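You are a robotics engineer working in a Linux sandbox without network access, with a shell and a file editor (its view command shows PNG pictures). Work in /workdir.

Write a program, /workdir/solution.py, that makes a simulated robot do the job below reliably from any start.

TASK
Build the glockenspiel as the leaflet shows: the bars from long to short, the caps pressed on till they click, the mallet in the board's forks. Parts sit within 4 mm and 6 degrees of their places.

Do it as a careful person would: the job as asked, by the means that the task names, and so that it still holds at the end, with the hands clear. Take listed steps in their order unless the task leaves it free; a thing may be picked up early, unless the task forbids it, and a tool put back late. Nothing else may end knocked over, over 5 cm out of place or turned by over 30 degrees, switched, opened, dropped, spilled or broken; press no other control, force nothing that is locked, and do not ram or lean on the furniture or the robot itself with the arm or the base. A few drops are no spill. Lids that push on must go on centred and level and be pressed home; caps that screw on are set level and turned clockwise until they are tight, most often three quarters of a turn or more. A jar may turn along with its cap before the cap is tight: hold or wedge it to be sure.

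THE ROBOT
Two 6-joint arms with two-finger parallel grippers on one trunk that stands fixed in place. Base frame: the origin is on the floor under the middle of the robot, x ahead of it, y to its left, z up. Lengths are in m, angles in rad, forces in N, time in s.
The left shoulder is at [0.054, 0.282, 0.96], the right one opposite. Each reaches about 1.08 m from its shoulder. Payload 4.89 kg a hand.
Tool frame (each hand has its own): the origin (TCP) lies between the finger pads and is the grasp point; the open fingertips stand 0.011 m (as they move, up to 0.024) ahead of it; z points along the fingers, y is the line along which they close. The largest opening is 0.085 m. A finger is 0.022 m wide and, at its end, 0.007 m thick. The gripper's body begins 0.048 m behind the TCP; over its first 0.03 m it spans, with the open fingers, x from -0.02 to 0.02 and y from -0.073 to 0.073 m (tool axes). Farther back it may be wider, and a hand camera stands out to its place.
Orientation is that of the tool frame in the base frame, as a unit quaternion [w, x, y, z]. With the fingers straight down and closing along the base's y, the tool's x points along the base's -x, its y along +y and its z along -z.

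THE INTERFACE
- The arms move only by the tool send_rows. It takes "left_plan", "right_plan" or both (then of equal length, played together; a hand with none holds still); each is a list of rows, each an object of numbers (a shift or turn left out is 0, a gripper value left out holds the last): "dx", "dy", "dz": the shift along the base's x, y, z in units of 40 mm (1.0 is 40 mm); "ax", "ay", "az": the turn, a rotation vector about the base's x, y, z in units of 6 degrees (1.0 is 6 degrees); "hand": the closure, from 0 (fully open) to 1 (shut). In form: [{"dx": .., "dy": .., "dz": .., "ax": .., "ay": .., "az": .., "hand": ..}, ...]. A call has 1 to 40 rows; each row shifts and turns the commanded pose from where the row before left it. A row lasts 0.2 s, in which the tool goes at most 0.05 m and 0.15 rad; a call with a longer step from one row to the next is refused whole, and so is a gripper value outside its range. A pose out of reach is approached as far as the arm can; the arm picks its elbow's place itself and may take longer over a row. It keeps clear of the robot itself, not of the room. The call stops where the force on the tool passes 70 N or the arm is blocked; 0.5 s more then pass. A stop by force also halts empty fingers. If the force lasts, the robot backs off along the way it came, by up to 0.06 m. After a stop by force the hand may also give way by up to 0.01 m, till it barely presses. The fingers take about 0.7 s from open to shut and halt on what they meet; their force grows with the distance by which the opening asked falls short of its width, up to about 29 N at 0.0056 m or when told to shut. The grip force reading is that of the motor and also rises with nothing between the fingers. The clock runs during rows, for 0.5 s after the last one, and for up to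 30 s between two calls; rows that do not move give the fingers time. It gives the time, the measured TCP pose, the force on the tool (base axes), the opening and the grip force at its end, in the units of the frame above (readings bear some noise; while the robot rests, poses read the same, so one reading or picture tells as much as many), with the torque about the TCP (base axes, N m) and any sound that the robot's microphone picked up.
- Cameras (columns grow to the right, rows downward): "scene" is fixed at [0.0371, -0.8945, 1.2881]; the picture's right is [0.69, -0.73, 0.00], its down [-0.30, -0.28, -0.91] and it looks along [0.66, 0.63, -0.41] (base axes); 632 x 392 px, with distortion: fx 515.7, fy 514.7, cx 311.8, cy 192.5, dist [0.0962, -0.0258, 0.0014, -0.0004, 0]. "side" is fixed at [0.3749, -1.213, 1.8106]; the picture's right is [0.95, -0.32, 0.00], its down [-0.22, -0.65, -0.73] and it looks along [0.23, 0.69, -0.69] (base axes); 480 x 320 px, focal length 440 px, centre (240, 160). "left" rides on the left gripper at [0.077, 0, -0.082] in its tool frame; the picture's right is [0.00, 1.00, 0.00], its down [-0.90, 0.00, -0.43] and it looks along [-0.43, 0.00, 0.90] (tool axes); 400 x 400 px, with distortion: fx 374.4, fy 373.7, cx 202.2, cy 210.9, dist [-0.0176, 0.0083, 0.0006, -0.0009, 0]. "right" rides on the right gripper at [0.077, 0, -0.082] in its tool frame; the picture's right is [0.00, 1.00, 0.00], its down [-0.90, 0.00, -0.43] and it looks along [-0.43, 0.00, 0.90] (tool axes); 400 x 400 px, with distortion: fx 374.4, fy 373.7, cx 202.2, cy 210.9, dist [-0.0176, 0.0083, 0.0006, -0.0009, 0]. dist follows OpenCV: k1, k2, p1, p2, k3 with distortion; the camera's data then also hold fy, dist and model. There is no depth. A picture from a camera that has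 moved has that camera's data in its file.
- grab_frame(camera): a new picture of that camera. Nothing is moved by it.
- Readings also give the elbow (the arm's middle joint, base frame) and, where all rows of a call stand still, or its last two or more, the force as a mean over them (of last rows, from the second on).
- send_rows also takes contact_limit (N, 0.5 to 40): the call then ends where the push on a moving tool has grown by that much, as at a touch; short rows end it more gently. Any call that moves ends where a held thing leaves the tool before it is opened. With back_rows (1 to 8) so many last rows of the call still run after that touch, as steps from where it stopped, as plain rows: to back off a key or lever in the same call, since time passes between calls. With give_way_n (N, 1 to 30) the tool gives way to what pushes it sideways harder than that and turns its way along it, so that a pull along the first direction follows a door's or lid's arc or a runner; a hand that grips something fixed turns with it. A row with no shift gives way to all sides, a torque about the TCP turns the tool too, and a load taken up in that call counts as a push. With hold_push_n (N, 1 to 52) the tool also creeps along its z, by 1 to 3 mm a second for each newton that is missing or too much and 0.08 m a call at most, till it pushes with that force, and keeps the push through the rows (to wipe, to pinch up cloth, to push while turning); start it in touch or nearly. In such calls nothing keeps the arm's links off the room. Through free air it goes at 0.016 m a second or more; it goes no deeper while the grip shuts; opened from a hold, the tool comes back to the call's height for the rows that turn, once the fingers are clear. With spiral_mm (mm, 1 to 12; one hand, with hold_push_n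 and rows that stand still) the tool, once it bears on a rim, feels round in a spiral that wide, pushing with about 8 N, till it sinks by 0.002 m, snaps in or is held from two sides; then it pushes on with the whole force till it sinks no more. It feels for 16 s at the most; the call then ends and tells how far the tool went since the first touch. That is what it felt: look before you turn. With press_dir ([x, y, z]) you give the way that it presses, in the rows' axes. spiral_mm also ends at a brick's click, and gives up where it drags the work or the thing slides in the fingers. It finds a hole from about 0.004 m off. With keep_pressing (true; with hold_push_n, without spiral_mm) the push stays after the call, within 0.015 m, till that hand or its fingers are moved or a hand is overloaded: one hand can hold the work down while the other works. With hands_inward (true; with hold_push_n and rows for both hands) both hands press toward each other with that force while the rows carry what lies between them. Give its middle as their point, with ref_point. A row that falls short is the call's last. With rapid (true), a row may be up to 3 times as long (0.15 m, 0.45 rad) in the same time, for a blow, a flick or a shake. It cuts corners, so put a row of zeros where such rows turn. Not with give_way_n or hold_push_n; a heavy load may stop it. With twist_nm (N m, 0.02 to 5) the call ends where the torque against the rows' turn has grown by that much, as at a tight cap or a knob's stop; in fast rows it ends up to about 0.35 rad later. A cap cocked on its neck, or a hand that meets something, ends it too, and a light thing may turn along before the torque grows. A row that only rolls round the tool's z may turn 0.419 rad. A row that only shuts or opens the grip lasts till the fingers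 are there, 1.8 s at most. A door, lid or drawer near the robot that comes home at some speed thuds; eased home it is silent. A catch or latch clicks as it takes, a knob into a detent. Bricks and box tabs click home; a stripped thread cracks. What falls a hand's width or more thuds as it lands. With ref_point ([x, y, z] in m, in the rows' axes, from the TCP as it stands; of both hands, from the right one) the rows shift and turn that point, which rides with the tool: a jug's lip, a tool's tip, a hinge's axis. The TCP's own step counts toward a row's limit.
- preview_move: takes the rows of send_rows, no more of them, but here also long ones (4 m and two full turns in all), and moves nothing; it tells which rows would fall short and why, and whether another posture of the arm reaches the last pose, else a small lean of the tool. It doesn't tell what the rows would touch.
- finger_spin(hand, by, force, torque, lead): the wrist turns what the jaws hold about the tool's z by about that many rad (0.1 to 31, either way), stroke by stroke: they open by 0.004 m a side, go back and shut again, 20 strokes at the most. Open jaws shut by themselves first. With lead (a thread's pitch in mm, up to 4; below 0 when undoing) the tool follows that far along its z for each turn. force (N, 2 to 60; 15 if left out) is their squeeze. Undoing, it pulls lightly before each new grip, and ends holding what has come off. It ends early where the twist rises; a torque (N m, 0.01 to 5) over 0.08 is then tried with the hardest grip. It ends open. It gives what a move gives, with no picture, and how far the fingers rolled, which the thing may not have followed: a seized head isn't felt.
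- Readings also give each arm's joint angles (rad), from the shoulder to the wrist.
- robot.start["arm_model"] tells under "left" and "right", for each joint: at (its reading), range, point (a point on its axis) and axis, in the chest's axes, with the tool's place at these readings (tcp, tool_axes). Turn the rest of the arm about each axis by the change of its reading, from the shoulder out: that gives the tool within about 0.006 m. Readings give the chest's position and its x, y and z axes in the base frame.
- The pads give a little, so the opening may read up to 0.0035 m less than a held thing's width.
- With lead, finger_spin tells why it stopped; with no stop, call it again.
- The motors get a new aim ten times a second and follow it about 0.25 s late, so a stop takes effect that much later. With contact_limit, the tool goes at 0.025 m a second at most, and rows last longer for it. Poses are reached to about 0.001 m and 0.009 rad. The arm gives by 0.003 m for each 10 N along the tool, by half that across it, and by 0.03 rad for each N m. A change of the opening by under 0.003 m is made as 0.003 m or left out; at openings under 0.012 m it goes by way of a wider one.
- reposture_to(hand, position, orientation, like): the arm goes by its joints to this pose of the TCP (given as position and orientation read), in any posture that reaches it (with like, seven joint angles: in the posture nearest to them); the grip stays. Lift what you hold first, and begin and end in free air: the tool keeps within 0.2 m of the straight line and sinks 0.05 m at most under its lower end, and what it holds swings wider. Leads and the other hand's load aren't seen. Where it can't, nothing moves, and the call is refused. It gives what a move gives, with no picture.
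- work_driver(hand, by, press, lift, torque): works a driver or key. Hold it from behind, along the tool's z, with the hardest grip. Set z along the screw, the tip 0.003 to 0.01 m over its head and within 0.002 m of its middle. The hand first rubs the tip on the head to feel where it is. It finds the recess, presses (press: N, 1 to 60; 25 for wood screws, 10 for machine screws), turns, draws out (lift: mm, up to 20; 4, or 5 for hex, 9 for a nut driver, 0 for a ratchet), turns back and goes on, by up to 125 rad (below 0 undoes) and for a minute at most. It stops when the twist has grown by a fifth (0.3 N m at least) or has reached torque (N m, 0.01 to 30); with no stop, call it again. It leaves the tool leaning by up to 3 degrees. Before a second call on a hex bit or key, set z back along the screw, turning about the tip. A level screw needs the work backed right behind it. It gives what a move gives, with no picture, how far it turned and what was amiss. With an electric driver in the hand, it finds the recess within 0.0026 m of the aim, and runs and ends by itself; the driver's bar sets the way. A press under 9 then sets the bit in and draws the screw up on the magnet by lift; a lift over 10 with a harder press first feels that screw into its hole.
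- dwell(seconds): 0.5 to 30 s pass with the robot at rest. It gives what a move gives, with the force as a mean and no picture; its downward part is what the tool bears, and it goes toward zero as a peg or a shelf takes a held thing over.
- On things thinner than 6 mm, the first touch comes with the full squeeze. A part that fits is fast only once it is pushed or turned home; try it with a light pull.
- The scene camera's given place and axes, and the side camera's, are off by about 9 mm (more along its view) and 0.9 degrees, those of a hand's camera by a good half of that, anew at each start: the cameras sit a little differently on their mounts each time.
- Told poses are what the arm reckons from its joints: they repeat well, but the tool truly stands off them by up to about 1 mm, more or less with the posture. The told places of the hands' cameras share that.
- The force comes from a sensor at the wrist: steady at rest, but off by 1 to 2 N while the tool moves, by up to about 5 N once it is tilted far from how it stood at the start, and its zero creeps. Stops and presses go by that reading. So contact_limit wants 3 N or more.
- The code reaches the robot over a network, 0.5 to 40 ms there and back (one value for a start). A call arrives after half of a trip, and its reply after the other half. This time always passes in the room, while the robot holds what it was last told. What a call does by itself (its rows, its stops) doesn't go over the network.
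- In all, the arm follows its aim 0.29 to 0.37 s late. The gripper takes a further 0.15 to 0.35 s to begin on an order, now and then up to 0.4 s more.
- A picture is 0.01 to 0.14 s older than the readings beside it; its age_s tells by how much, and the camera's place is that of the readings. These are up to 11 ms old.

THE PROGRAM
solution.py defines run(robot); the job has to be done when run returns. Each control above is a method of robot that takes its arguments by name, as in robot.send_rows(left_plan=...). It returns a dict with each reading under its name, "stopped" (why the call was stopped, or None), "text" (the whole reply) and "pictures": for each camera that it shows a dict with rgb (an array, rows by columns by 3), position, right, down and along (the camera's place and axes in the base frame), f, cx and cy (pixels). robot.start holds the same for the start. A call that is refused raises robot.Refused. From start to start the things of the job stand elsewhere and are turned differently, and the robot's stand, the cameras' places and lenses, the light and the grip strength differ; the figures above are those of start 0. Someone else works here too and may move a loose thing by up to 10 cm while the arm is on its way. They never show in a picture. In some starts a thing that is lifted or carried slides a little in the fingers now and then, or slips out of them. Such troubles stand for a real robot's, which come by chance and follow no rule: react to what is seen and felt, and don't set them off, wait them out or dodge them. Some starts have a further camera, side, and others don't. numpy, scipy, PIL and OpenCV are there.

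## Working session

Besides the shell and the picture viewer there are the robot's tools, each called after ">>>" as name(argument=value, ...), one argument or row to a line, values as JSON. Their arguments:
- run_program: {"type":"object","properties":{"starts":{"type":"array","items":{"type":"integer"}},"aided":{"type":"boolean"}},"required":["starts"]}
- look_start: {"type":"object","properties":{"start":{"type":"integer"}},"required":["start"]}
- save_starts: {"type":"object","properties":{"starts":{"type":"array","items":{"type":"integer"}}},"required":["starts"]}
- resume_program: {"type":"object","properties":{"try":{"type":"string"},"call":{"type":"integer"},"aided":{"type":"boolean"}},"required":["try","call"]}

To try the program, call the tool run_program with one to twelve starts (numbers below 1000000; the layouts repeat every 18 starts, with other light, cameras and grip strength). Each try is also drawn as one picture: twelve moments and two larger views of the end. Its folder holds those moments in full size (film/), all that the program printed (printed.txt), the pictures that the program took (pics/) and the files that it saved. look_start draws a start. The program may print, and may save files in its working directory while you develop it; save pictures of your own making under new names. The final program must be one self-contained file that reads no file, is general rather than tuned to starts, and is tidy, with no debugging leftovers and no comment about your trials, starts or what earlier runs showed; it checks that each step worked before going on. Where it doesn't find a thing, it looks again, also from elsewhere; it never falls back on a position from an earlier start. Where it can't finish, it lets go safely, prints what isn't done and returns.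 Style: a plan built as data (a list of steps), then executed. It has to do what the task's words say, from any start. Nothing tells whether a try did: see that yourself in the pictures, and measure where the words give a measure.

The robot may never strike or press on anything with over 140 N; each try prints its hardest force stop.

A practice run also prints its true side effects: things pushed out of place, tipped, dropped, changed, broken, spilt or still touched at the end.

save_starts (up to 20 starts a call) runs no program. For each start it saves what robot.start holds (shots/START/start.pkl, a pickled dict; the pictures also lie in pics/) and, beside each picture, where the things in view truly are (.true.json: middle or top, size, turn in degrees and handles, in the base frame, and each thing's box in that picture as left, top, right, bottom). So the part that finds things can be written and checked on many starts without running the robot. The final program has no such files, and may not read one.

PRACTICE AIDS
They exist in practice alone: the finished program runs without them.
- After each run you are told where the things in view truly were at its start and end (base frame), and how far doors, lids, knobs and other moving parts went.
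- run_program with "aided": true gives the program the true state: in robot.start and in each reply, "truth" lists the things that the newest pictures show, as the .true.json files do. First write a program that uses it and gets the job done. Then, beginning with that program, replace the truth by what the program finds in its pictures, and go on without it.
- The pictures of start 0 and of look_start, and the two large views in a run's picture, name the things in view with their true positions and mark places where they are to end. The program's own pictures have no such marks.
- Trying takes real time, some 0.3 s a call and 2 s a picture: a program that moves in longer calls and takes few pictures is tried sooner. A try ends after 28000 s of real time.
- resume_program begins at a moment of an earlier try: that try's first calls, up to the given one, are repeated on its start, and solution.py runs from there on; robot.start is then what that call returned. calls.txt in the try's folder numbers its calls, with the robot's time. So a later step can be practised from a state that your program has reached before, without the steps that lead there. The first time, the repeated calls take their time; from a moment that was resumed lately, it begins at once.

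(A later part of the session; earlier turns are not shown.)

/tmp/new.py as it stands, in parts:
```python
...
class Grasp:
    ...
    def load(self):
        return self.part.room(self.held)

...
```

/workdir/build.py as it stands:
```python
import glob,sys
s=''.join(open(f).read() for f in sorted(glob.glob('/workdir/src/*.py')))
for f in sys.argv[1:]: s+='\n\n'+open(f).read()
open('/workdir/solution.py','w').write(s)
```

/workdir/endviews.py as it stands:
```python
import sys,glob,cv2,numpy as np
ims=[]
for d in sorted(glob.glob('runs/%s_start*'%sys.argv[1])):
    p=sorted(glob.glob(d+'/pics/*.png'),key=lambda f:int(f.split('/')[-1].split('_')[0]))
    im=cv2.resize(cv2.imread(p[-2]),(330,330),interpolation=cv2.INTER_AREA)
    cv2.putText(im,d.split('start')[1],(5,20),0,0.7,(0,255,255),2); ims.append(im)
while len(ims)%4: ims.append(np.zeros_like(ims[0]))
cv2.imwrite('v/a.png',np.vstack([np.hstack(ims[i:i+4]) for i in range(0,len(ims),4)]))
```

```bash
cd /workdir; grep -n "DROP\|TROUBLE\|way_out\|turning\|examined.*True\|truth" runs/061_start245/log.txt | sed -n '/DROP.*purple/,$p' | cut -c1-150 | head -40; echo; grep -n "DROP\|TROUBLE\|way_out\|turning\|examined.*True\|truth" runs/061_start250/log.txt | sed -n '/DROP.*green/,/DROP.*purple/p' | cut -c1-150 | head -50; python3 - <<'E'
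import pickle,glob,numpy as np
for d in sorted(glob.glob('runs/061*')):
    S=pickle.load(open(d+'/states.pkl','rb')); print(d,S['find the parts']['n']-S['find the leaflet']['n'],np.round(S['find the parts']['leaflet'][0][1][0]*1000),np.round(S['clear the hands']['leaflet'][0][1][2]*1000))
E
```

```text
1579:DROP #884 purple bar's cap [143. -12.]
1580:TROUBLE #884 (let go)
1728:examined #945 (788.5 -97.7 729.7|y-0.0 t0.0) 0.71 True
1729:turning NONE pink bar's cap (791.0 -91.4 736.2|y-75.0 t90.0) 1068 0.3s
1730:way_out pink bar's cap [793. -98. 736.] [793. -98. 743.] [-31.  -8.   0.]
1731:TROUBLE #945 there is no room for the fingertips
1740:TROUBLE #952 the fingers didn't shut on the purple bar's cap
1778:examined #983 (670.9 -441.2 720.2|y-0.0 t0.0) 1.00 True
1884:examined #1023 (788.0 -97.8 729.7|y-0.0 t0.0) 0.75 True
1885:turning NONE pink bar's cap (792.4 -93.4 731.6|y-90.0 t45.0) 1072 0.3s
1886:way_out pink bar's cap [792. -98. 736.] [792. -98. 743.] [-32.   0.   0.]
1887:TROUBLE #1023 there is no room for the fingertips
1932:examined #1053 (792.4 -93.4 731.6|y-90.0 t45.0) 0.75 True
1933:turning NONE pink bar's cap (791.3 -91.3 736.2|y-75.0 t90.0) 1056 0.4s
1934:way_out pink bar's cap [793. -98. 736.] [793. -98. 743.] [-31.  -8.   0.]
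1935:TROUBLE #1053 there is no room for the fingertips
2120:examined #1140 (789.9 -98.5 729.7|y0.0 t0.0) 0.80 True
2121:turning NONE pink bar's cap (792.1 -93.5 731.6|y-90.0 t45.0) 1068 0.4s
2122:way_out pink bar's cap [792. -98. 736.] [792. -98. 743.] [-32.   0.   0.]
2123:TROUBLE #1140 there is no room for the fingertips
2131:examined #1146 (792.1 -93.5 731.6|y-90.0 t45.0) 0.75 True
2132:turning NONE pink bar's cap (792.9 -93.3 731.6|y-90.0 t45.0) 1068 0.4s
2133:way_out pink bar's cap [793. -98. 736.] [793. -98. 743.] [-32.   0.   0.]
2134:TROUBLE #1146 there is no room for the fingertips
2356:examined #1241 (788.8 -97.8 729.7|y-0.0 t0.0) 0.75 True
2357:turning NONE pink bar's cap (791.3 -91.2 736.2|y-75.0 t90.0) 1068 0.4s
2358:way_out pink bar's cap [793. -97. 736.] [793. -97. 743.] [-31.  -8.   0.]
2359:TROUBLE #1241 there is no room for the fingertips
2367:examined #1247 (791.3 -91.2 736.2|y-75.0 t90.0) 0.75 True
2368:turning NONE pink bar's cap (788.7 -99.2 731.6|y30.0 t45.0) 1068 0.4s
2369:way_out pink bar's cap [793. -97. 736.] [793. -97. 743.] [-16.  28.   0.]
2370:TROUBLE #1247 there is no room for the fingertips
2577:examined #1334 (789.4 -98.1 729.7|y0.0 t0.0) 0.78 True
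2578:turning NONE pink bar's cap (792.2 -93.2 731.6|y-90.0 t45.0) 1068 0.4s
2579:way_out pink bar's cap [792. -98. 736.] [792. -98. 743.] [-32.   0.   0.]
2580:TROUBLE #1334 there is no room for the fingertips
2588:examined #1340 (792.2 -93.2 731.6|y-90.0 t45.0) 0.77 True
2589:turning NONE pink bar's cap (792.8 -93.7 731.6|y-90.0 t45.0) 1068 0.4s
2590:way_out pink bar's cap [793. -98. 736.] [793. -98. 743.] [-32.   0.   0.]
2591:TROUBLE #1340 there is no room for the fingertips

2034:DROP #715 green bar's cap [ 5. 68.]
2035:TROUBLE #715 (let go)
2110:examined #755 (984.7 -15.4 719.7|y-0.0 t0.0) 0.76 True
2111:turning NONE pink bar's cap (983.8 -9.7 726.2|y-105.0 t90.0) 860 0.2s
2112:way_out pink bar's cap [982. -16. 726.] [982. -16. 733.] [-31.   8.   0.]
2116:   truth #759 pin cap [0.978, -0.014, 0.726] yaw 164.0 tilt 90
2152:examined #771 (975.8 -11.9 719.1|y-0.0 t0.0) 0.87 True
2153:turning pink bar's cap (978.8 -7.0 725.6|y-105.0 t90.0) [-0.26 -0.97 -0.  ] right pick (967.8 -22.7 746.6|y-135.0 t150.0) drop (679.1 -309.3 746.
2157:   truth #775 pin cap [0.982, -0.007, 0.726] yaw 162.0 tilt 90
2161:TROUBLE #777 the fingers didn't shut on the pink bar's cap
2214:DROP #814 teal bar's cap [136.  45.]
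2215:TROUBLE #814 (let go)
2269:examined #846 (839.0 -438.3 719.7|y-0.0 t0.0) 0.91 True
2270:turning purple bar's cap (846.1 -442.2 725.6|y150.0 t90.0) [-0.87  0.5   0.  ] right pick (831.3 -433.6 746.3|y150.0 t145.0) drop (697.3 -369.2 7
2290:examined #864 (689.5 -351.2 726.8|y114.2 t0.1) 1.00 True
2532:examined #973 (982.8 -6.1 719.1|y-0.0 t0.0) 0.83 True
2533:turning pink bar's cap (984.8 -0.6 725.6|y-120.0 t90.0) [-0.5  -0.87 -0.  ] left pick (970.5 4.8 745.8|y135.0 t140.0) drop (742.1 182.6 746.1|y84
2538:   truth #978 pin cap [0.947, -0.045, 0.727] yaw 13.0 tilt 90
2540:   truth #979 pin cap [0.924, -0.05, 0.727] yaw 13.0 tilt 90
2543:TROUBLE #980 the fingers didn't shut on the pink bar's cap
2592:   truth #1014 pin cap [0.793, -0.239, 0.807] yaw 101.0 tilt 33
2594:   truth #1015 pin cap [0.924, -0.05, 0.727] yaw 13.0 tilt 90
2595:   truth #1015 pin cap [0.709, -0.345, 0.727] yaw 38.0 tilt 90
2597:   truth #1016 pin cap [0.924, -0.05, 0.727] yaw 13.0 tilt 90
2598:   truth #1016 pin cap [0.621, -0.415, 0.727] yaw -142.0 tilt 90
2600:DROP #1016 blue bar's cap [132.  28.]
2601:TROUBLE #1016 (let go)
2602:   truth #1017 pin cap [0.924, -0.05, 0.727] yaw 13.0 tilt 90
2603:   truth #1017 pin cap [0.62, -0.415, 0.727] yaw -142.0 tilt 90
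2608:   truth #1018 pin cap [0.924, -0.05, 0.727] yaw 13.0 tilt 90
2609:   truth #1018 pin cap [0.609, -0.424, 0.727] yaw 38.0 tilt 90
2611:   truth #1019 pin cap [0.924, -0.05, 0.727] yaw 13.0 tilt 90
2612:   truth #1019 pin cap [0.609, -0.424, 0.727] yaw 38.0 tilt 90
2613:   truth #1020 pin cap [0.924, -0.05, 0.727] yaw 13.0 tilt 90
2614:   truth #1020 pin cap [0.609, -0.424, 0.727] yaw 38.0 tilt 90
2616:   truth #1021 pin cap [0.924, -0.05, 0.727] yaw 13.0 tilt 90
2617:   truth #1021 pin cap [0.609, -0.424, 0.727] yaw 38.0 tilt 90
2618:   truth #1022 pin cap [0.924, -0.05, 0.727] yaw 13.0 tilt 90
2619:   truth #1022 pin cap [0.609, -0.424, 0.727] yaw 38.0 tilt 90
2621:   truth #1023 pin cap [0.924, -0.05, 0.727] yaw 13.0 tilt 90
2622:   truth #1023 pin cap [0.609, -0.424, 0.727] yaw 38.0 tilt 90
2627:   truth #1024 pin cap [0.924, -0.05, 0.727] yaw 13.0 tilt 90
2628:   truth #1024 pin cap [0.609, -0.424, 0.727] yaw 38.0 tilt 90
2630:   truth #1025 pin cap [0.924, -0.05, 0.727] yaw 13.0 tilt 90
2631:   truth #1025 pin cap [0.609, -0.424, 0.727] yaw 38.0 tilt 90
2632:   truth #1026 pin cap [0.924, -0.05, 0.727] yaw 13.0 tilt 90
2633:   truth #1026 pin cap [0.609, -0.424, 0.727] yaw 38.0 tilt 90
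2635:   truth #1027 pin cap [0.924, -0.05, 0.727] yaw 13.0 tilt 90
2636:   truth #1027 pin cap [0.609, -0.424, 0.727] yaw 38.0 tilt 90
2637:   truth #1028 pin cap [0.924, -0.05, 0.727] yaw 13.0 tilt 90
runs/061_start237 5 [-200.  224.] [-100.    2.]
runs/061_start242 9 [-227.  204.] [-100.    2.]
runs/061_start245 9 [-196.  243.] [-100.    2.]
runs/061_start250 8 [-243.  198.] [-100.    2.]
```

```bash
cd /workdir; cp -r src src_bak_ctx12b; python3 build.py d_log.py && df -h /workdir | tail -1
```

```text
/dev/vda        252G   14G   68G  17% /
```

>>> run_program(
  starts=[193,194,195,196,197,198,199,233,234,235,236,238],
)

```text
start 193: the program ran to its end; ended at 769 s after 470 calls; force stops 0; side effects: none; picture: runs/062_start193/film.png
truly, at the start (base frame, m): glockenspiel board middle [0.788, 0.07, 0.735], turned -88.0 degrees; red felted rail middle [0.744, -0.156, 0.739], turned -11.0 degrees; green felted rail middle [0.756, -0.222, 0.736], turned 2.0 degrees; red bar middle [0.694, 0.382, 0.734], turned -92.0 degrees; orange bar middle [0.877, 0.342, 0.734], turned -76.0 degrees; yellow bar middle [0.69, 0.272, 0.734], turned -92.0 degrees; green bar middle [0.849, 0.449, 0.734], turned -76.0 degrees; teal bar middle [0.89, 0.289, 0.734], turned -76.0 degrees; blue bar middle [0.696, 0.437, 0.734], turned -92.0 degrees; purple bar middle [0.863, 0.396, 0.734], turned -76.0 degrees; pink bar middle [0.692, 0.327, 0.734], turned -92.0 degrees; mallet middle [0.61, 0.091, 0.741], turned -85.0 degrees; pin cap middle [0.675, -0.337, 0.726], turned 132.0 degrees; pin cap middle [0.881, -0.262, 0.726], turned 97.0 degrees; pin cap middle [0.81, -0.269, 0.726], turned -25.0 degrees; pin cap middle [0.954, -0.037, 0.726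], turned 163.0 degrees
truly, at the end (base frame, m): glockenspiel board middle [0.79, 0.069, 0.735], turned -88.0 degrees; red felted rail middle [0.846, 0.071, 0.748], turned -92.0 degrees; green felted rail middle [0.77, 0.069, 0.745], turned 95.0 degrees; red bar middle [0.805, 0.182, 0.753], turned -88.0 degrees; orange bar middle [0.806, 0.15, 0.753], turned -88.0 degrees; yellow bar middle [0.807, 0.118, 0.753], turned -88.0 degrees; green bar middle [0.808, 0.085, 0.753], turned -88.0 degrees; teal bar middle [0.809, 0.054, 0.753], turned -88.0 degrees; blue bar middle [0.81, 0.022, 0.753], turned -88.0 degrees; purple bar middle [0.811, -0.01, 0.753], turned -88.0 degrees; pink bar middle [0.812, -0.042, 0.753], turned -88.0 degrees; mallet middle [0.695, 0.065, 0.746], turned -88.0 degrees; pin cap middle [0.845, 0.055, 0.763], turned 179.0 degrees; pin cap middle [0.848, 0.151, 0.763], turned 159.0 degrees; pin cap middle [0.847, 0.119, 0.763], turned 38.0 degrees; pin cap middle [0.849, 0.183, 0.763], turned -165.0 degrees

start 194: the program ran to its end; ended at 844 s after 504 calls; force stops 0; side effects: none; picture: runs/062_start194/film.png
truly, at the start (base frame, m): glockenspiel board middle [0.886, -0.045, 0.735], turned 85.0 degrees; red felted rail middle [0.843, -0.247, 0.739], turned 0.0 degrees; green felted rail middle [0.904, -0.294, 0.736], turned 3.0 degrees; red bar middle [0.765, 0.275, 0.734], turned -96.0 degrees; orange bar middle [0.971, 0.27, 0.734], turned -76.0 degrees; yellow bar middle [0.754, 0.165, 0.734], turned -96.0 degrees; green bar middle [0.945, 0.377, 0.734], turned -76.0 degrees; teal bar middle [0.983, 0.217, 0.734], turned -76.0 degrees; blue bar middle [0.771, 0.33, 0.734], turned -96.0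 degrees; purple bar middle [0.958, 0.324, 0.734], turned -76.0 degrees; pink bar middle [0.76, 0.22, 0.734], turned -96.0 degrees; mallet middle [0.706, -0.037, 0.741], turned -89.0 degrees; pin cap middle [0.749, -0.463, 0.726], turned -164.0 degrees; pin cap middle [0.703, -0.387, 0.726], turned 53.0 degrees; pin cap middle [1.091, -0.394, 0.726], turned 91.0 degrees; pin cap middle [1.009, -0.446, 0.726], turned 72.0 degrees
truly, at the end (base frame, m): glockenspiel board middle [0.888, -0.044, 0.735], turned 85.0 degrees; red felted rail middle [0.833, -0.04, 0.748], turned 82.0 degrees; green felted rail middle [0.907, -0.046, 0.745], turned 88.0 degrees; red bar middle [0.861, -0.156, 0.753], turned -95.0 degrees; orange bar middle [0.863, -0.123, 0.753], turned -95.0 degrees; yellow bar middle [0.866, -0.091, 0.753], turned -95.0 degrees; green bar middle [0.868, -0.059, 0.753], turned -95.0 degrees; teal bar middle [0.871, -0.027, 0.753], turned -95.0 degrees; blue bar middle [0.874, 0.005, 0.753], turned -95.0 degrees; purple bar middle [0.876, 0.035, 0.753], turned -95.0 degrees; pink bar middle [0.879, 0.068, 0.753], turned -95.0 degrees; mallet middle [0.983, -0.052, 0.746], turned 85.0 degrees; pin cap middle [0.844, 0.039, 0.763], turned -78.0 degrees; pin cap middle [0.835, -0.024, 0.763], turned 138.0 degrees; pin cap middle [0.84, 0.008, 0.763], turned 159.0 degrees; pin cap middle [0.849, 0.071, 0.763], turned 128.0 degrees
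Trying to fit the teal bar: it slipped out of the fingers.

start 195: the program ran to its end; ended at 716 s after 482 calls; force stops 0; side effects: none; picture: runs/062_start195/film.png
truly, at the start (base frame, m): glockenspiel board middle [0.882, -0.096, 0.735], turned -105.0 degrees; red felted rail middle [0.805, -0.323, 0.739], turned -2.0 degrees; green felted rail middle [0.849, -0.373, 0.736], turned 2.0 degrees; red bar middle [0.73, 0.285, 0.734], turned -96.0 degrees; orange bar middle [0.908, 0.211, 0.734], turned -108.0 degrees; yellow bar middle [0.719, 0.175, 0.734], turned -96.0 degrees; green bar middle [0.943, 0.316, 0.734], turned -108.0 degrees; teal bar middle [0.891, 0.159, 0.734], turned -108.0 degrees; blue bar middle [0.735, 0.34, 0.734], turned -96.0 degrees; purple bar middle [0.926, 0.264, 0.734], turned -108.0 degrees; pink bar middle [0.725, 0.23, 0.734], turned -96.0 degrees; mallet middle [0.676, -0.18, 0.741], turned -98.0 degrees; pin cap middle [0.696, -0.417, 0.726], turned -54.0 degrees; pin cap middle [0.653, -0.375, 0.726], turned -25.0 degrees; pin cap middle [0.729, -0.471, 0.726], turned 100.0 degrees; pin cap middle [0.633, -0.318, 0.726], turned 139.0 degrees
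truly, at the end (base frame, m): glockenspiel board middle [0.883, -0.095, 0.735], turned -105.0 degrees; red felted rail middle [0.938, -0.109, 0.748], turned 72.0 degrees; green felted rail middle [0.865, -0.089, 0.745], turned 78.0 degrees; red bar middle [0.931, 0.01, 0.753], turned -105.0 degrees; orange bar middle [0.923, -0.022, 0.753], turned -105.0 degrees; yellow bar middle [0.914, -0.053, 0.753], turned -105.0 degrees; green bar middle [0.906, -0.083, 0.753], turned -105.0 degrees; teal bar middle [0.898, -0.114, 0.753], turned -105.0 degrees; blue bar middle [0.889, -0.145, 0.753], turned -105.0 degrees; purple bar middle [0.881, -0.176, 0.753], turned -105.0 degrees; pink bar middle [0.873, -0.207, 0.753], turned -105.0 degrees; mallet middle [0.792, -0.07, 0.746], turned -105.0 degrees; pin cap middle [0.923, -0.155, 0.763], turned -9.0 degrees; pin cap middle [0.943, -0.094, 0.763], turned 35.0 degrees; pin cap middle [0.912, -0.185, 0.763], turned 175.0 degrees; pin cap middle [0.963, -0.033, 0.763], turned 169.0 degrees

start 196: the program ran to its end; ended at 797 s after 508 calls; force stops 0; side effects: none; picture: runs/062_start196/film.png
truly, at the start (base frame, m): glockenspiel board middle [0.777, -0.079, 0.735], turned -91.0 degrees; red felted rail middle [0.766, -0.26, 0.739], turned 0.0 degrees; green felted rail middle [0.777, -0.297, 0.736], turned 0.0 degrees; red bar middle [0.666, 0.275, 0.734], turned -90.0 degrees; orange bar middle [0.869, 0.257, 0.734], turned -117.0 degrees; yellow bar middle [0.665, 0.165, 0.734], turned -90.0 degrees; green bar middle [0.918, 0.355, 0.734], turned -117.0 degrees; teal bar middle [0.844, 0.207, 0.734], turned -117.0 degrees; blue bar middle [0.667, 0.33, 0.734], turned -90.0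 degrees; purple bar middle [0.893, 0.306, 0.734], turned -117.0 degrees; pink bar middle [0.666, 0.22, 0.734], turned -90.0 degrees; mallet middle [0.609, -0.029, 0.741], turned -84.0 degrees; pin cap middle [0.786, -0.355, 0.726], turned -26.0 degrees; pin cap middle [0.983, -0.326, 0.726], turned -72.0 degrees; pin cap middle [0.953, -0.086, 0.726], turned 126.0 degrees; pin cap middle [0.731, -0.433, 0.726], turned 84.0 degrees
truly, at the end (base frame, m): glockenspiel board middle [0.778, -0.078, 0.735], turned -91.0 degrees; red felted rail middle [0.834, -0.078, 0.748], turned 86.0 degrees; green felted rail middle [0.758, -0.077, 0.745], turned 92.0 degrees; red bar middle [0.798, 0.034, 0.753], turned -91.0 degrees; orange bar middle [0.798, 0.003, 0.753], turned -91.0 degrees; yellow bar middle [0.797, -0.029, 0.753], turned -91.0 degrees; green bar middle [0.797, -0.062, 0.753], turned -91.0 degrees; teal bar middle [0.796, -0.093, 0.753], turned -90.0 degrees; blue bar middle [0.796, -0.126, 0.753], turned -91.0 degrees; purple bar middle [0.795, -0.158, 0.753], turned -91.0 degrees; pink bar middle [0.794, -0.19, 0.753], turned -91.0 degrees; mallet middle [0.683, -0.076, 0.746], turned -91.0 degrees; pin cap middle [0.838, -0.031, 0.763], turned 18.0 degrees; pin cap middle [0.835, -0.062, 0.763], turned -28.0 degrees; pin cap middle [0.843, 0.033, 0.763], turned 94.0 degrees; pin cap middle [0.828, -0.158, 0.763], turned 143.0 degrees
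Trying to fit the purple bar: it slipped out of the fingers.

start 197: the program ran to its end; ended at 730 s after 473 calls; force stops 0; side effects: none; picture: runs/062_start197/film.png
truly, at the start (base frame, m): glockenspiel board middle [0.66, 0.467, 0.735], turned -38.0 degrees; red felted rail middle [0.826, 0.32, 0.739], turned 47.0 degrees; green felted rail middle [0.831, 0.216, 0.736], turned 39.0 degrees; red bar middle [0.315, 0.622, 0.734], turned -46.0 degrees; orange bar middle [0.498, 0.721, 0.734], turned -51.0 degrees; yellow bar middle [0.391, 0.542, 0.734], turned -46.0 degrees; green bar middle [0.429, 0.807, 0.734], turned -51.0 degrees; teal bar middle [0.532, 0.678, 0.734], turned -51.0 degrees; blue bar middle [0.277, 0.661, 0.734], turned -46.0 degrees; purple bar middle [0.464, 0.764, 0.734], turned -51.0 degrees; pink bar middle [0.353, 0.582, 0.734], turned -46.0 degrees; mallet middle [0.524, 0.318, 0.741], turned -41.0 degrees; pin cap middle [0.718, 0.177, 0.726], turned -164.0 degrees; pin cap middle [0.676, 0.215, 0.726], turned 158.0 degrees; pin cap middle [0.943, 0.163, 0.726], turned -171.0 degrees; pin cap middle [0.83, 0.015, 0.726], turned 132.0 degrees
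truly, at the end (base frame, m): glockenspiel board middle [0.661, 0.467, 0.735], turned -38.0 degrees; red felted rail middle [0.696, 0.512, 0.748], turned -41.0 degrees; green felted rail middle [0.649, 0.453, 0.745], turned -35.0 degrees; red bar middle [0.584, 0.551, 0.753], turned -38.0 degrees; orange bar middle [0.61, 0.531, 0.753], turned -38.0 degrees; yellow bar middle [0.634, 0.513, 0.753], turned -38.0 degrees; green bar middle [0.66, 0.492, 0.753], turned -38.0 degrees; teal bar middle [0.685, 0.473, 0.753], turned -39.0 degrees; blue bar middle [0.71, 0.454, 0.753], turned -38.0 degrees; purple bar middle [0.735, 0.434, 0.753], turned -39.0 degrees; pink bar middle [0.761, 0.413, 0.753], turned -38.0 degrees; mallet middle [0.602, 0.393, 0.746], turned -38.0 degrees; pin cap middle [0.636, 0.564, 0.763], turned -171.0 degrees; pin cap middle [0.611, 0.585, 0.763], turned 166.0 degrees; pin cap middle [0.732, 0.48, 0.763], turned -179.0 degrees; pin cap middle [0.78, 0.438, 0.763], turned 124.0 degrees

start 198: the program ran to its end; ended at 751 s after 476 calls; force stops 0; side effects: none; picture: runs/062_start198/film.png
truly, at the start (base frame, m): glockenspiel board middle [0.827, -0.09, 0.735], turned -93.0 degrees; red felted rail middle [0.769, -0.329, 0.739], turned -178.0 degrees; green felted rail middle [0.881, -0.572, 0.736], turned -76.0 degrees; red bar middle [0.717, 0.245, 0.734], turned -98.0 degrees; orange bar middle [0.97, 0.206, 0.734], turned -90.0 degrees; yellow bar middle [0.701, 0.136, 0.734], turned -98.0 degrees; green bar middle [0.97, 0.316, 0.734], turned -90.0 degrees; teal bar middle [0.97, 0.151, 0.734], turned -90.0 degrees; blue bar middle [0.725, 0.299, 0.734], turned -98.0 degrees; purple bar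 middle [0.97, 0.261, 0.734], turned -90.0 degrees; pink bar middle [0.709, 0.19, 0.734], turned -98.0 degrees; mallet middle [0.662, -0.013, 0.741], turned -96.0 degrees; pin cap middle [0.677, -0.386, 0.726], turned -179.0 degrees; pin cap middle [0.758, -0.42, 0.726], turned -43.0 degrees; pin cap middle [0.813, -0.366, 0.726], turned -170.0 degrees; pin cap middle [0.723, -0.387, 0.726], turned 35.0 degrees
truly, at the end (base frame, m): glockenspiel board middle [0.828, -0.089, 0.735], turned -93.0 degrees; red felted rail middle [0.884, -0.092, 0.748], turned -97.0 degrees; green felted rail middle [0.808, -0.087, 0.745], turned 90.0 degrees; red bar middle [0.853, 0.023, 0.753], turned -93.0 degrees; orange bar middle [0.851, -0.009, 0.753], turned -93.0 degrees; yellow bar middle [0.849, -0.041, 0.753], turned -93.0 degrees; green bar middle [0.847, -0.072, 0.753], turned -93.0 degrees; teal bar middle [0.846, -0.105, 0.753], turned -93.0 degrees; blue bar middle [0.844, -0.136, 0.753], turned -93.0 degrees; purple bar middle [0.842, -0.169, 0.753], turned -93.0 degrees; pink bar middle [0.839, -0.201, 0.753], turned -93.0 degrees; mallet middle [0.734, -0.083, 0.746], turned -93.0 degrees; pin cap middle [0.875, -0.171, 0.763], turned -123.0 degrees; pin cap middle [0.879, -0.139, 0.763], turned 34.0 degrees; pin cap middle [0.89, -0.044, 0.763], turned -128.0 degrees; pin cap middle [0.886, -0.076, 0.763], turned 89.0 degrees

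start 199: the program ran to its end; ended at 740 s after 459 calls; force stops 0; side effects: none; picture: runs/062_start199/film.png
truly, at the start (base frame, m): glockenspiel board middle [0.801, 0.017, 0.735], turned -85.0 degrees; red felted rail middle [0.739, -0.225, 0.739], turned -3.0 degrees; green felted rail middle [0.845, -0.268, 0.736], turned 2.0 degrees; red bar middle [0.674, 0.379, 0.734], turned -101.0 degrees; orange bar middle [0.844, 0.321, 0.734], turned -118.0 degrees; yellow bar middle [0.654, 0.271, 0.734], turned -101.0 degrees; green bar middle [0.895, 0.418, 0.734], turned -118.0 degrees; teal bar middle [0.819, 0.272, 0.734], turned -118.0 degrees; blue bar middle [0.685, 0.433, 0.734], turned -101.0 degrees; purple bar middle [0.87, 0.369, 0.734], turned -118.0 degrees; pink bar middle [0.664, 0.325, 0.734], turned -101.0 degrees; mallet middle [0.623, 0.0, 0.741], turned -86.0 degrees; pin cap middle [0.79, -0.182, 0.726], turned 96.0 degrees; pin cap middle [0.777, -0.342, 0.726], turned -106.0 degrees; pin cap middle [0.96, -0.37, 0.726], turned 145.0 degrees; pin cap middle [0.821, -0.364, 0.726], turned 6.0 degrees
truly, at the end (base frame, m): glockenspiel board middle [0.802, 0.017, 0.735], turned -85.0 degrees; red felted rail middle [0.858, 0.021, 0.748], turned 91.0 degrees; green felted rail middle [0.783, 0.015, 0.745], turned 98.0 degrees; red bar middle [0.812, 0.13, 0.753], turned -85.0 degrees; orange bar middle [0.815, 0.098, 0.753], turned -86.0 degrees; yellow bar middle [0.817, 0.066, 0.753], turned -86.0 degrees; green bar middle [0.82, 0.034, 0.753], turned -85.0 degrees; teal bar middle [0.822, 0.002, 0.753], turned -85.0 degrees; blue bar middle [0.825, -0.03, 0.753], turned -86.0 degrees; purple bar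 middle [0.827, -0.061, 0.753], turned -86.0 degrees; pink bar middle [0.83, -0.093, 0.753], turned -85.0 degrees; mallet middle [0.707, 0.009, 0.746], turned -85.0 degrees; pin cap middle [0.855, 0.133, 0.763], turned 130.0 degrees; pin cap middle [0.858, 0.037, 0.763], turned -56.0 degrees; pin cap middle [0.86, -0.059, 0.763], turned -166.0 degrees; pin cap middle [0.858, 0.005, 0.763], turned 56.0 degrees

start 233: the program ran to its end; ended at 707 s after 464 calls; force stops 0; side effects: none; picture: runs/062_start233/film.png
truly, at the start (base frame, m): glockenspiel board middle [0.66, 0.467, 0.735], turned -38.0 degrees; red felted rail middle [0.826, 0.32, 0.739], turned 47.0 degrees; green felted rail middle [0.831, 0.216, 0.736], turned 39.0 degrees; red bar middle [0.315, 0.621, 0.734], turned -46.0 degrees; orange bar middle [0.498, 0.72, 0.734], turned -51.0 degrees; yellow bar middle [0.391, 0.542, 0.734], turned -46.0 degrees; green bar middle [0.429, 0.806, 0.734], turned -51.0 degrees; teal bar middle [0.532, 0.677, 0.734], turned -51.0 degrees; blue bar middle [0.277, 0.661, 0.734], turned -46.0 degrees; purple bar middle [0.464, 0.763, 0.734], turned -51.0 degrees; pink bar middle [0.353, 0.582, 0.734], turned -46.0 degrees; mallet middle [0.524, 0.318, 0.741], turned -41.0 degrees; pin cap middle [0.718, 0.177, 0.726], turned -164.0 degrees; pin cap middle [0.676, 0.215, 0.726], turned 158.0 degrees; pin cap middle [0.943, 0.163, 0.726], turned -171.0 degrees; pin cap middle [0.83, 0.015, 0.726], turned 132.0 degrees
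truly, at the end (base frame, m): glockenspiel board middle [0.661, 0.467, 0.735], turned -38.0 degrees; red felted rail middle [0.695, 0.512, 0.748], turned -41.0 degrees; green felted rail middle [0.649, 0.452, 0.745], turned -34.0 degrees; red bar middle [0.583, 0.551, 0.753], turned -38.0 degrees; orange bar middle [0.609, 0.531, 0.753], turned -38.0 degrees; yellow bar middle [0.635, 0.512, 0.753], turned -38.0 degrees; green bar middle [0.659, 0.492, 0.753], turned -38.0 degrees; teal bar middle [0.685, 0.472, 0.753], turned -38.0 degrees; blue bar middle [0.71, 0.453, 0.753], turned -38.0 degrees; purple bar middle [0.736, 0.433, 0.753], turned -38.0 degrees; pink bar middle [0.761, 0.413, 0.753], turned -39.0 degrees; mallet middle [0.603, 0.392, 0.746], turned -38.0 degrees; pin cap middle [0.635, 0.564, 0.763], turned -172.0 degrees; pin cap middle [0.611, 0.585, 0.763], turned 165.0 degrees; pin cap middle [0.732, 0.48, 0.763], turned -180.0 degrees; pin cap middle [0.78, 0.438, 0.763], turned 123.0 degrees

start 234: the program ran to its end; ended at 714 s after 461 calls; force stops 0; side effects: none; picture: runs/062_start234/film.png
truly, at the start (base frame, m): glockenspiel board middle [0.827, -0.09, 0.735], turned -93.0 degrees; red felted rail middle [0.769, -0.329, 0.739], turned -178.0 degrees; green felted rail middle [0.881, -0.572, 0.736], turned -76.0 degrees; red bar middle [0.717, 0.245, 0.734], turned -98.0 degrees; orange bar middle [0.97, 0.206, 0.734], turned -90.0 degrees; yellow bar middle [0.701, 0.136, 0.734], turned -98.0 degrees; green bar middle [0.97, 0.316, 0.734], turned -90.0 degrees; teal bar middle [0.97, 0.151, 0.734], turned -90.0 degrees; blue bar middle [0.725, 0.299, 0.734], turned -98.0 degrees; purple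 bar middle [0.97, 0.261, 0.734], turned -90.0 degrees; pink bar middle [0.709, 0.19, 0.734], turned -98.0 degrees; mallet middle [0.662, -0.013, 0.741], turned -96.0 degrees; pin cap middle [0.677, -0.386, 0.726], turned -179.0 degrees; pin cap middle [0.758, -0.42, 0.726], turned -43.0 degrees; pin cap middle [0.813, -0.366, 0.726], turned -170.0 degrees; pin cap middle [0.723, -0.387, 0.726], turned 35.0 degrees
truly, at the end (base frame, m): glockenspiel board middle [0.827, -0.089, 0.735], turned -93.0 degrees; red felted rail middle [0.883, -0.093, 0.748], turned -97.0 degrees; green felted rail middle [0.808, -0.088, 0.745], turned 90.0 degrees; red bar middle [0.853, 0.022, 0.753], turned -94.0 degrees; orange bar middle [0.851, -0.011, 0.753], turned -93.0 degrees; yellow bar middle [0.849, -0.041, 0.753], turned -94.0 degrees; green bar middle [0.847, -0.074, 0.753], turned -94.0 degrees; teal bar middle [0.845, -0.105, 0.753], turned -94.0 degrees; blue bar middle [0.843, -0.137, 0.753], turned -94.0 degrees; purple bar middle [0.841, -0.17, 0.753], turned -94.0 degrees; pink bar middle [0.84, -0.202, 0.753], turned -94.0 degrees; mallet middle [0.733, -0.083, 0.746], turned -93.0 degrees; pin cap middle [0.873, -0.173, 0.763], turned -122.0 degrees; pin cap middle [0.877, -0.141, 0.763], turned 44.0 degrees; pin cap middle [0.889, -0.045, 0.763], turned -128.0 degrees; pin cap middle [0.885, -0.077, 0.763], turned 92.0 degrees

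start 235: the program ran to its end; ended at 751 s after 480 calls; force stops 0; side effects: none; picture: runs/062_start235/film.png
truly, at the start (base frame, m): glockenspiel board middle [0.801, 0.017, 0.735], turned -85.0 degrees; red felted rail middle [0.739, -0.225, 0.739], turned -3.0 degrees; green felted rail middle [0.845, -0.268, 0.736], turned 2.0 degrees; red bar middle [0.674, 0.379, 0.734], turned -101.0 degrees; orange bar middle [0.844, 0.321, 0.734], turned -118.0 degrees; yellow bar middle [0.654, 0.271, 0.734], turned -101.0 degrees; green bar middle [0.895, 0.418, 0.734], turned -118.0 degrees; teal bar middle [0.819, 0.272, 0.734], turned -118.0 degrees; blue bar middle [0.685, 0.433, 0.734], turned -101.0 degrees; purple bar middle [0.87, 0.369, 0.734], turned -118.0 degrees; pink bar middle [0.664, 0.325, 0.734], turned -101.0 degrees; mallet middle [0.623, 0.0, 0.741], turned -86.0 degrees; pin cap middle [0.79, -0.182, 0.726], turned 96.0 degrees; pin cap middle [0.777, -0.342, 0.726], turned -106.0 degrees; pin cap middle [0.96, -0.37, 0.726], turned 145.0 degrees; pin cap middle [0.821, -0.364, 0.726], turned 6.0 degrees
truly, at the end (base frame, m): glockenspiel board middle [0.802, 0.017, 0.735], turned -85.0 degrees; red felted rail middle [0.858, 0.021, 0.748], turned 91.0 degrees; green felted rail middle [0.782, 0.016, 0.745], turned 98.0 degrees; red bar middle [0.811, 0.132, 0.753], turned -86.0 degrees; orange bar middle [0.814, 0.099, 0.753], turned -86.0 degrees; yellow bar middle [0.816, 0.067, 0.753], turned -86.0 degrees; green bar middle [0.819, 0.035, 0.753], turned -86.0 degrees; teal bar middle [0.821, 0.004, 0.753], turned -86.0 degrees; blue bar middle [0.824, -0.028, 0.753], turned -86.0 degrees; purple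 bar middle [0.827, -0.06, 0.753], turned -86.0 degrees; pink bar middle [0.829, -0.093, 0.753], turned -86.0 degrees; mallet middle [0.708, 0.01, 0.746], turned -86.0 degrees; pin cap middle [0.855, 0.134, 0.763], turned 117.0 degrees; pin cap middle [0.857, 0.037, 0.763], turned -56.0 degrees; pin cap middle [0.86, -0.059, 0.763], turned -166.0 degrees; pin cap middle [0.858, 0.005, 0.763], turned 56.0 degrees

start 236: the program ran to its end; ended at 702 s after 466 calls; force stops 0; side effects: none; picture: runs/062_start236/film.png
truly, at the start (base frame, m): glockenspiel board middle [0.83, -0.084, 0.735], turned -89.0 degrees; red felted rail middle [0.614, -0.215, 0.739], turned -90.0 degrees; green felted rail middle [0.898, -0.358, 0.736], turned -173.0 degrees; red bar middle [0.712, 0.246, 0.734], turned -85.0 degrees; orange bar middle [0.913, 0.195, 0.734], turned -98.0 degrees; yellow bar middle [0.721, 0.136, 0.734], turned -85.0 degrees; green bar middle [0.928, 0.304, 0.734], turned -98.0 degrees; teal bar middle [0.905, 0.14, 0.734], turned -98.0 degrees; blue bar middle [0.708, 0.301, 0.734], turned -85.0 degrees; purple bar middle [0.92, 0.249, 0.734], turned -98.0 degrees; pink bar middle [0.716, 0.191, 0.734], turned -85.0 degrees; mallet middle [0.666, -0.065, 0.741], turned -89.0 degrees; pin cap middle [0.889, -0.482, 0.726], turned 106.0 degrees; pin cap middle [0.768, -0.456, 0.726], turned -71.0 degrees; pin cap middle [0.726, -0.472, 0.726], turned 75.0 degrees; pin cap middle [0.82, -0.27, 0.726], turned 24.0 degrees
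truly, at the end (base frame, m): glockenspiel board middle [0.832, -0.083, 0.735], turned -89.0 degrees; red felted rail middle [0.888, -0.082, 0.748], turned -92.0 degrees; green felted rail middle [0.812, -0.083, 0.745], turned -85.0 degrees; red bar middle [0.848, 0.029, 0.753], turned -89.0 degrees; orange bar middle [0.848, -0.002, 0.753], turned -89.0 degrees; yellow bar middle [0.849, -0.034, 0.753], turned -89.0 degrees; green bar middle [0.85, -0.066, 0.753], turned -89.0 degrees; teal bar middle [0.851, -0.098, 0.753], turned -89.0 degrees; blue bar middle [0.852, -0.13, 0.753], turned -89.0 degrees; purple bar middle [0.852, -0.162, 0.753], turned -89.0 degrees; pink bar middle [0.853, -0.194, 0.753], turned -89.0 degrees; mallet middle [0.737, -0.085, 0.746], turned -88.0 degrees; pin cap middle [0.887, -0.13, 0.763], turned 167.0 degrees; pin cap middle [0.888, -0.098, 0.763], turned -8.0 degrees; pin cap middle [0.885, -0.163, 0.763], turned 136.0 degrees; pin cap middle [0.89, -0.034, 0.763], turned 41.0 degrees

start 238: the program ran to its end; ended at 743 s after 466 calls; force stops 0; side effects: none; picture: runs/062_start238/film.png
truly, at the start (base frame, m): glockenspiel board middle [0.856, -0.088, 0.735], turned 90.0 degrees; red felted rail middle [0.821, -0.284, 0.739], turned 2.0 degrees; green felted rail middle [0.965, -0.393, 0.736], turned -1.0 degrees; red bar middle [0.732, 0.267, 0.734], turned -90.0 degrees; orange bar middle [0.924, 0.18, 0.734], turned -109.0 degrees; yellow bar middle [0.731, 0.157, 0.734], turned -90.0 degrees; green bar middle [0.96, 0.284, 0.734], turned -109.0 degrees; teal bar middle [0.906, 0.128, 0.734], turned -109.0 degrees; blue bar middle [0.732, 0.322, 0.734], turned -90.0 degrees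; purple bar middle [0.942, 0.232, 0.734], turned -109.0 degrees; pink bar middle [0.731, 0.212, 0.734], turned -90.0 degrees; mallet middle [0.679, -0.019, 0.741], turned -74.0 degrees; pin cap middle [0.668, -0.334, 0.726], turned -75.0 degrees; pin cap middle [0.789, -0.383, 0.726], turned -106.0 degrees; pin cap middle [0.832, -0.428, 0.726], turned 32.0 degrees; pin cap middle [0.694, -0.187, 0.726], turned -60.0 degrees
truly, at the end (base frame, m): glockenspiel board middle [0.857, -0.087, 0.735], turned 90.0 degrees; red felted rail middle [0.803, -0.088, 0.748], turned 87.0 degrees; green felted rail middle [0.878, -0.087, 0.745], turned 94.0 degrees; red bar middle [0.84, -0.199, 0.753], turned -89.0 degrees; orange bar middle [0.839, -0.167, 0.753], turned -89.0 degrees; yellow bar middle [0.839, -0.137, 0.753], turned -90.0 degrees; green bar middle [0.84, -0.105, 0.753], turned -89.0 degrees; teal bar middle [0.839, -0.072, 0.753], turned -89.0 degrees; blue bar middle [0.839, -0.04, 0.753], turned -89.0 degrees; purple bar middle [0.838, -0.008, 0.753], turned -89.0 degrees; pink bar middle [0.838, 0.024, 0.753], turned -90.0 degrees; mallet middle [0.952, -0.087, 0.746], turned 90.0 degrees; pin cap middle [0.798, -0.168, 0.763], turned -30.0 degrees; pin cap middle [0.802, -0.104, 0.763], turned -31.0 degrees; pin cap middle [0.803, -0.072, 0.763], turned 122.0 degrees; pin cap middle [0.797, -0.2, 0.763], turned -45.0 degrees
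```

```bash
cd /workdir; python3 endviews.py 062; python3 margins.py 062 | tail -30
```

```text
calibrate            n24   0.89 196 #9  | 0.90 197 #20  | 0.90 238 #9  | 0.94 194 #9 
confirm bar          n98   0.94 195 #117 red | 0.94 195 #193 teal | 0.95 194 #100 red | 0.95 194 #117 orange
confirm cap          n96   0.81 195 #321 yellow | 0.82 233 #336 green | 0.86 193 #286 orange | 0.86 193 #335 green
confirm mallet       n12   0.89 197 #449 mallet | 0.92 233 #440 mallet | 0.97 194 #476 mallet | 1.00 193 #446 mallet
confirm rail         n24   0.94 199 #80 green | 0.94 236 #60 red | 0.94 236 #83 green | 0.95 235 #60 red
find_board           n12   0.98 194 #5  | 0.98 238 #5  | 1.00 193 #5  | 1.00 195 #5 
review bar           n96   0.97 194 #502 red | 0.97 238 #464 red | 0.98 193 #468 blue | 0.98 193 #468 purple
review bar 1-off     n141  0.18 238 #464 orange a3 | 0.33 234 #459 pink a0 | 0.40 234 #459 purple a0 | 0.45 234 #459 blue a0
review cap           n96   0.85 193 #468 purple | 0.89 238 #464 blue | 0.90 193 #468 blue | 0.92 193 #468 orange
review cap 1-off     n191  0.53 196 #506 pink a1 | 0.54 196 #506 orange a1 | 0.57 196 #506 yellow a1 | 0.58 196 #506 red a1
review mallet        n12   0.86 233 #462 mallet | 0.89 197 #471 mallet | 0.91 194 #502 mallet | 0.91 195 #480 mallet
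review mallet 1-off  n22   0.45 193 #468 mallet a0 | 0.61 197 #471 mallet a0 | 0.72 194 #502 mallet a5 | 0.75 234 #459 mallet a5
seated bar           n96   0.93 195 #253 purple | 0.94 195 #211 teal | 0.94 195 #234 blue | 0.95 195 #137 red
seated bar 1-off     n160  0.56 233 #127 red a0 | 0.60 196 #308 pink a2 | 0.60 197 #249 blue a1 | 0.64 236 #254 pink a2
seated cap           n96   0.79 196 #454 purple | 0.81 194 #372 green | 0.82 193 #420 purple | 0.86 198 #407 purple
seated cap 1-off     n179  0.42 197 #382 teal a2 | 0.42 235 #415 purple a1 | 0.43 194 #419 blue a2 | 0.43 233 #372 teal a2
seated mallet        n13   0.77 197 #465 mallet | 0.78 233 #456 mallet | 0.94 194 #496 mallet | 0.98 198 #468 mallet
seated mallet 1-off  n23   0.69 193 #462 mallet a4 | 0.71 195 #474 mallet a4 | 0.73 194 #496 mallet a0 | 0.73 234 #453 mallet a4
seated rail          n24   0.95 235 #84 red | 0.96 193 #102 green | 0.96 199 #78 red | 0.97 197 #131 green
seated rail 1-off    n42   0.35 195 #114 green a2 | 0.55 234 #108 green a0 | 0.65 195 #95 red a2 | 0.66 233 #110 green a2
see_held bar         n398  0.91 197 #280 pink | 0.91 234 #249 pink | 0.92 194 #270 purple | 0.92 233 #261 pink
see_held cap         n295  0.52 233 #362 teal | 0.55 234 #333 green | 0.55 234 #379 blue | 0.56 196 #346 orange
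see_held mallet      n50   0.25 233 #445 mallet | 0.25 233 #448 mallet | 0.25 233 #451 mallet | 0.25 233 #453 mallet
see_held rail        n108  0.89 198 #84 green | 0.91 234 #94 green | 0.95 196 #73 red | 0.95 234 #103 green
track                n743  0.78 236 #420/18 | 0.82 234 #426/18 | 0.83 234 #292/12 | 0.84 196 #186/6
```

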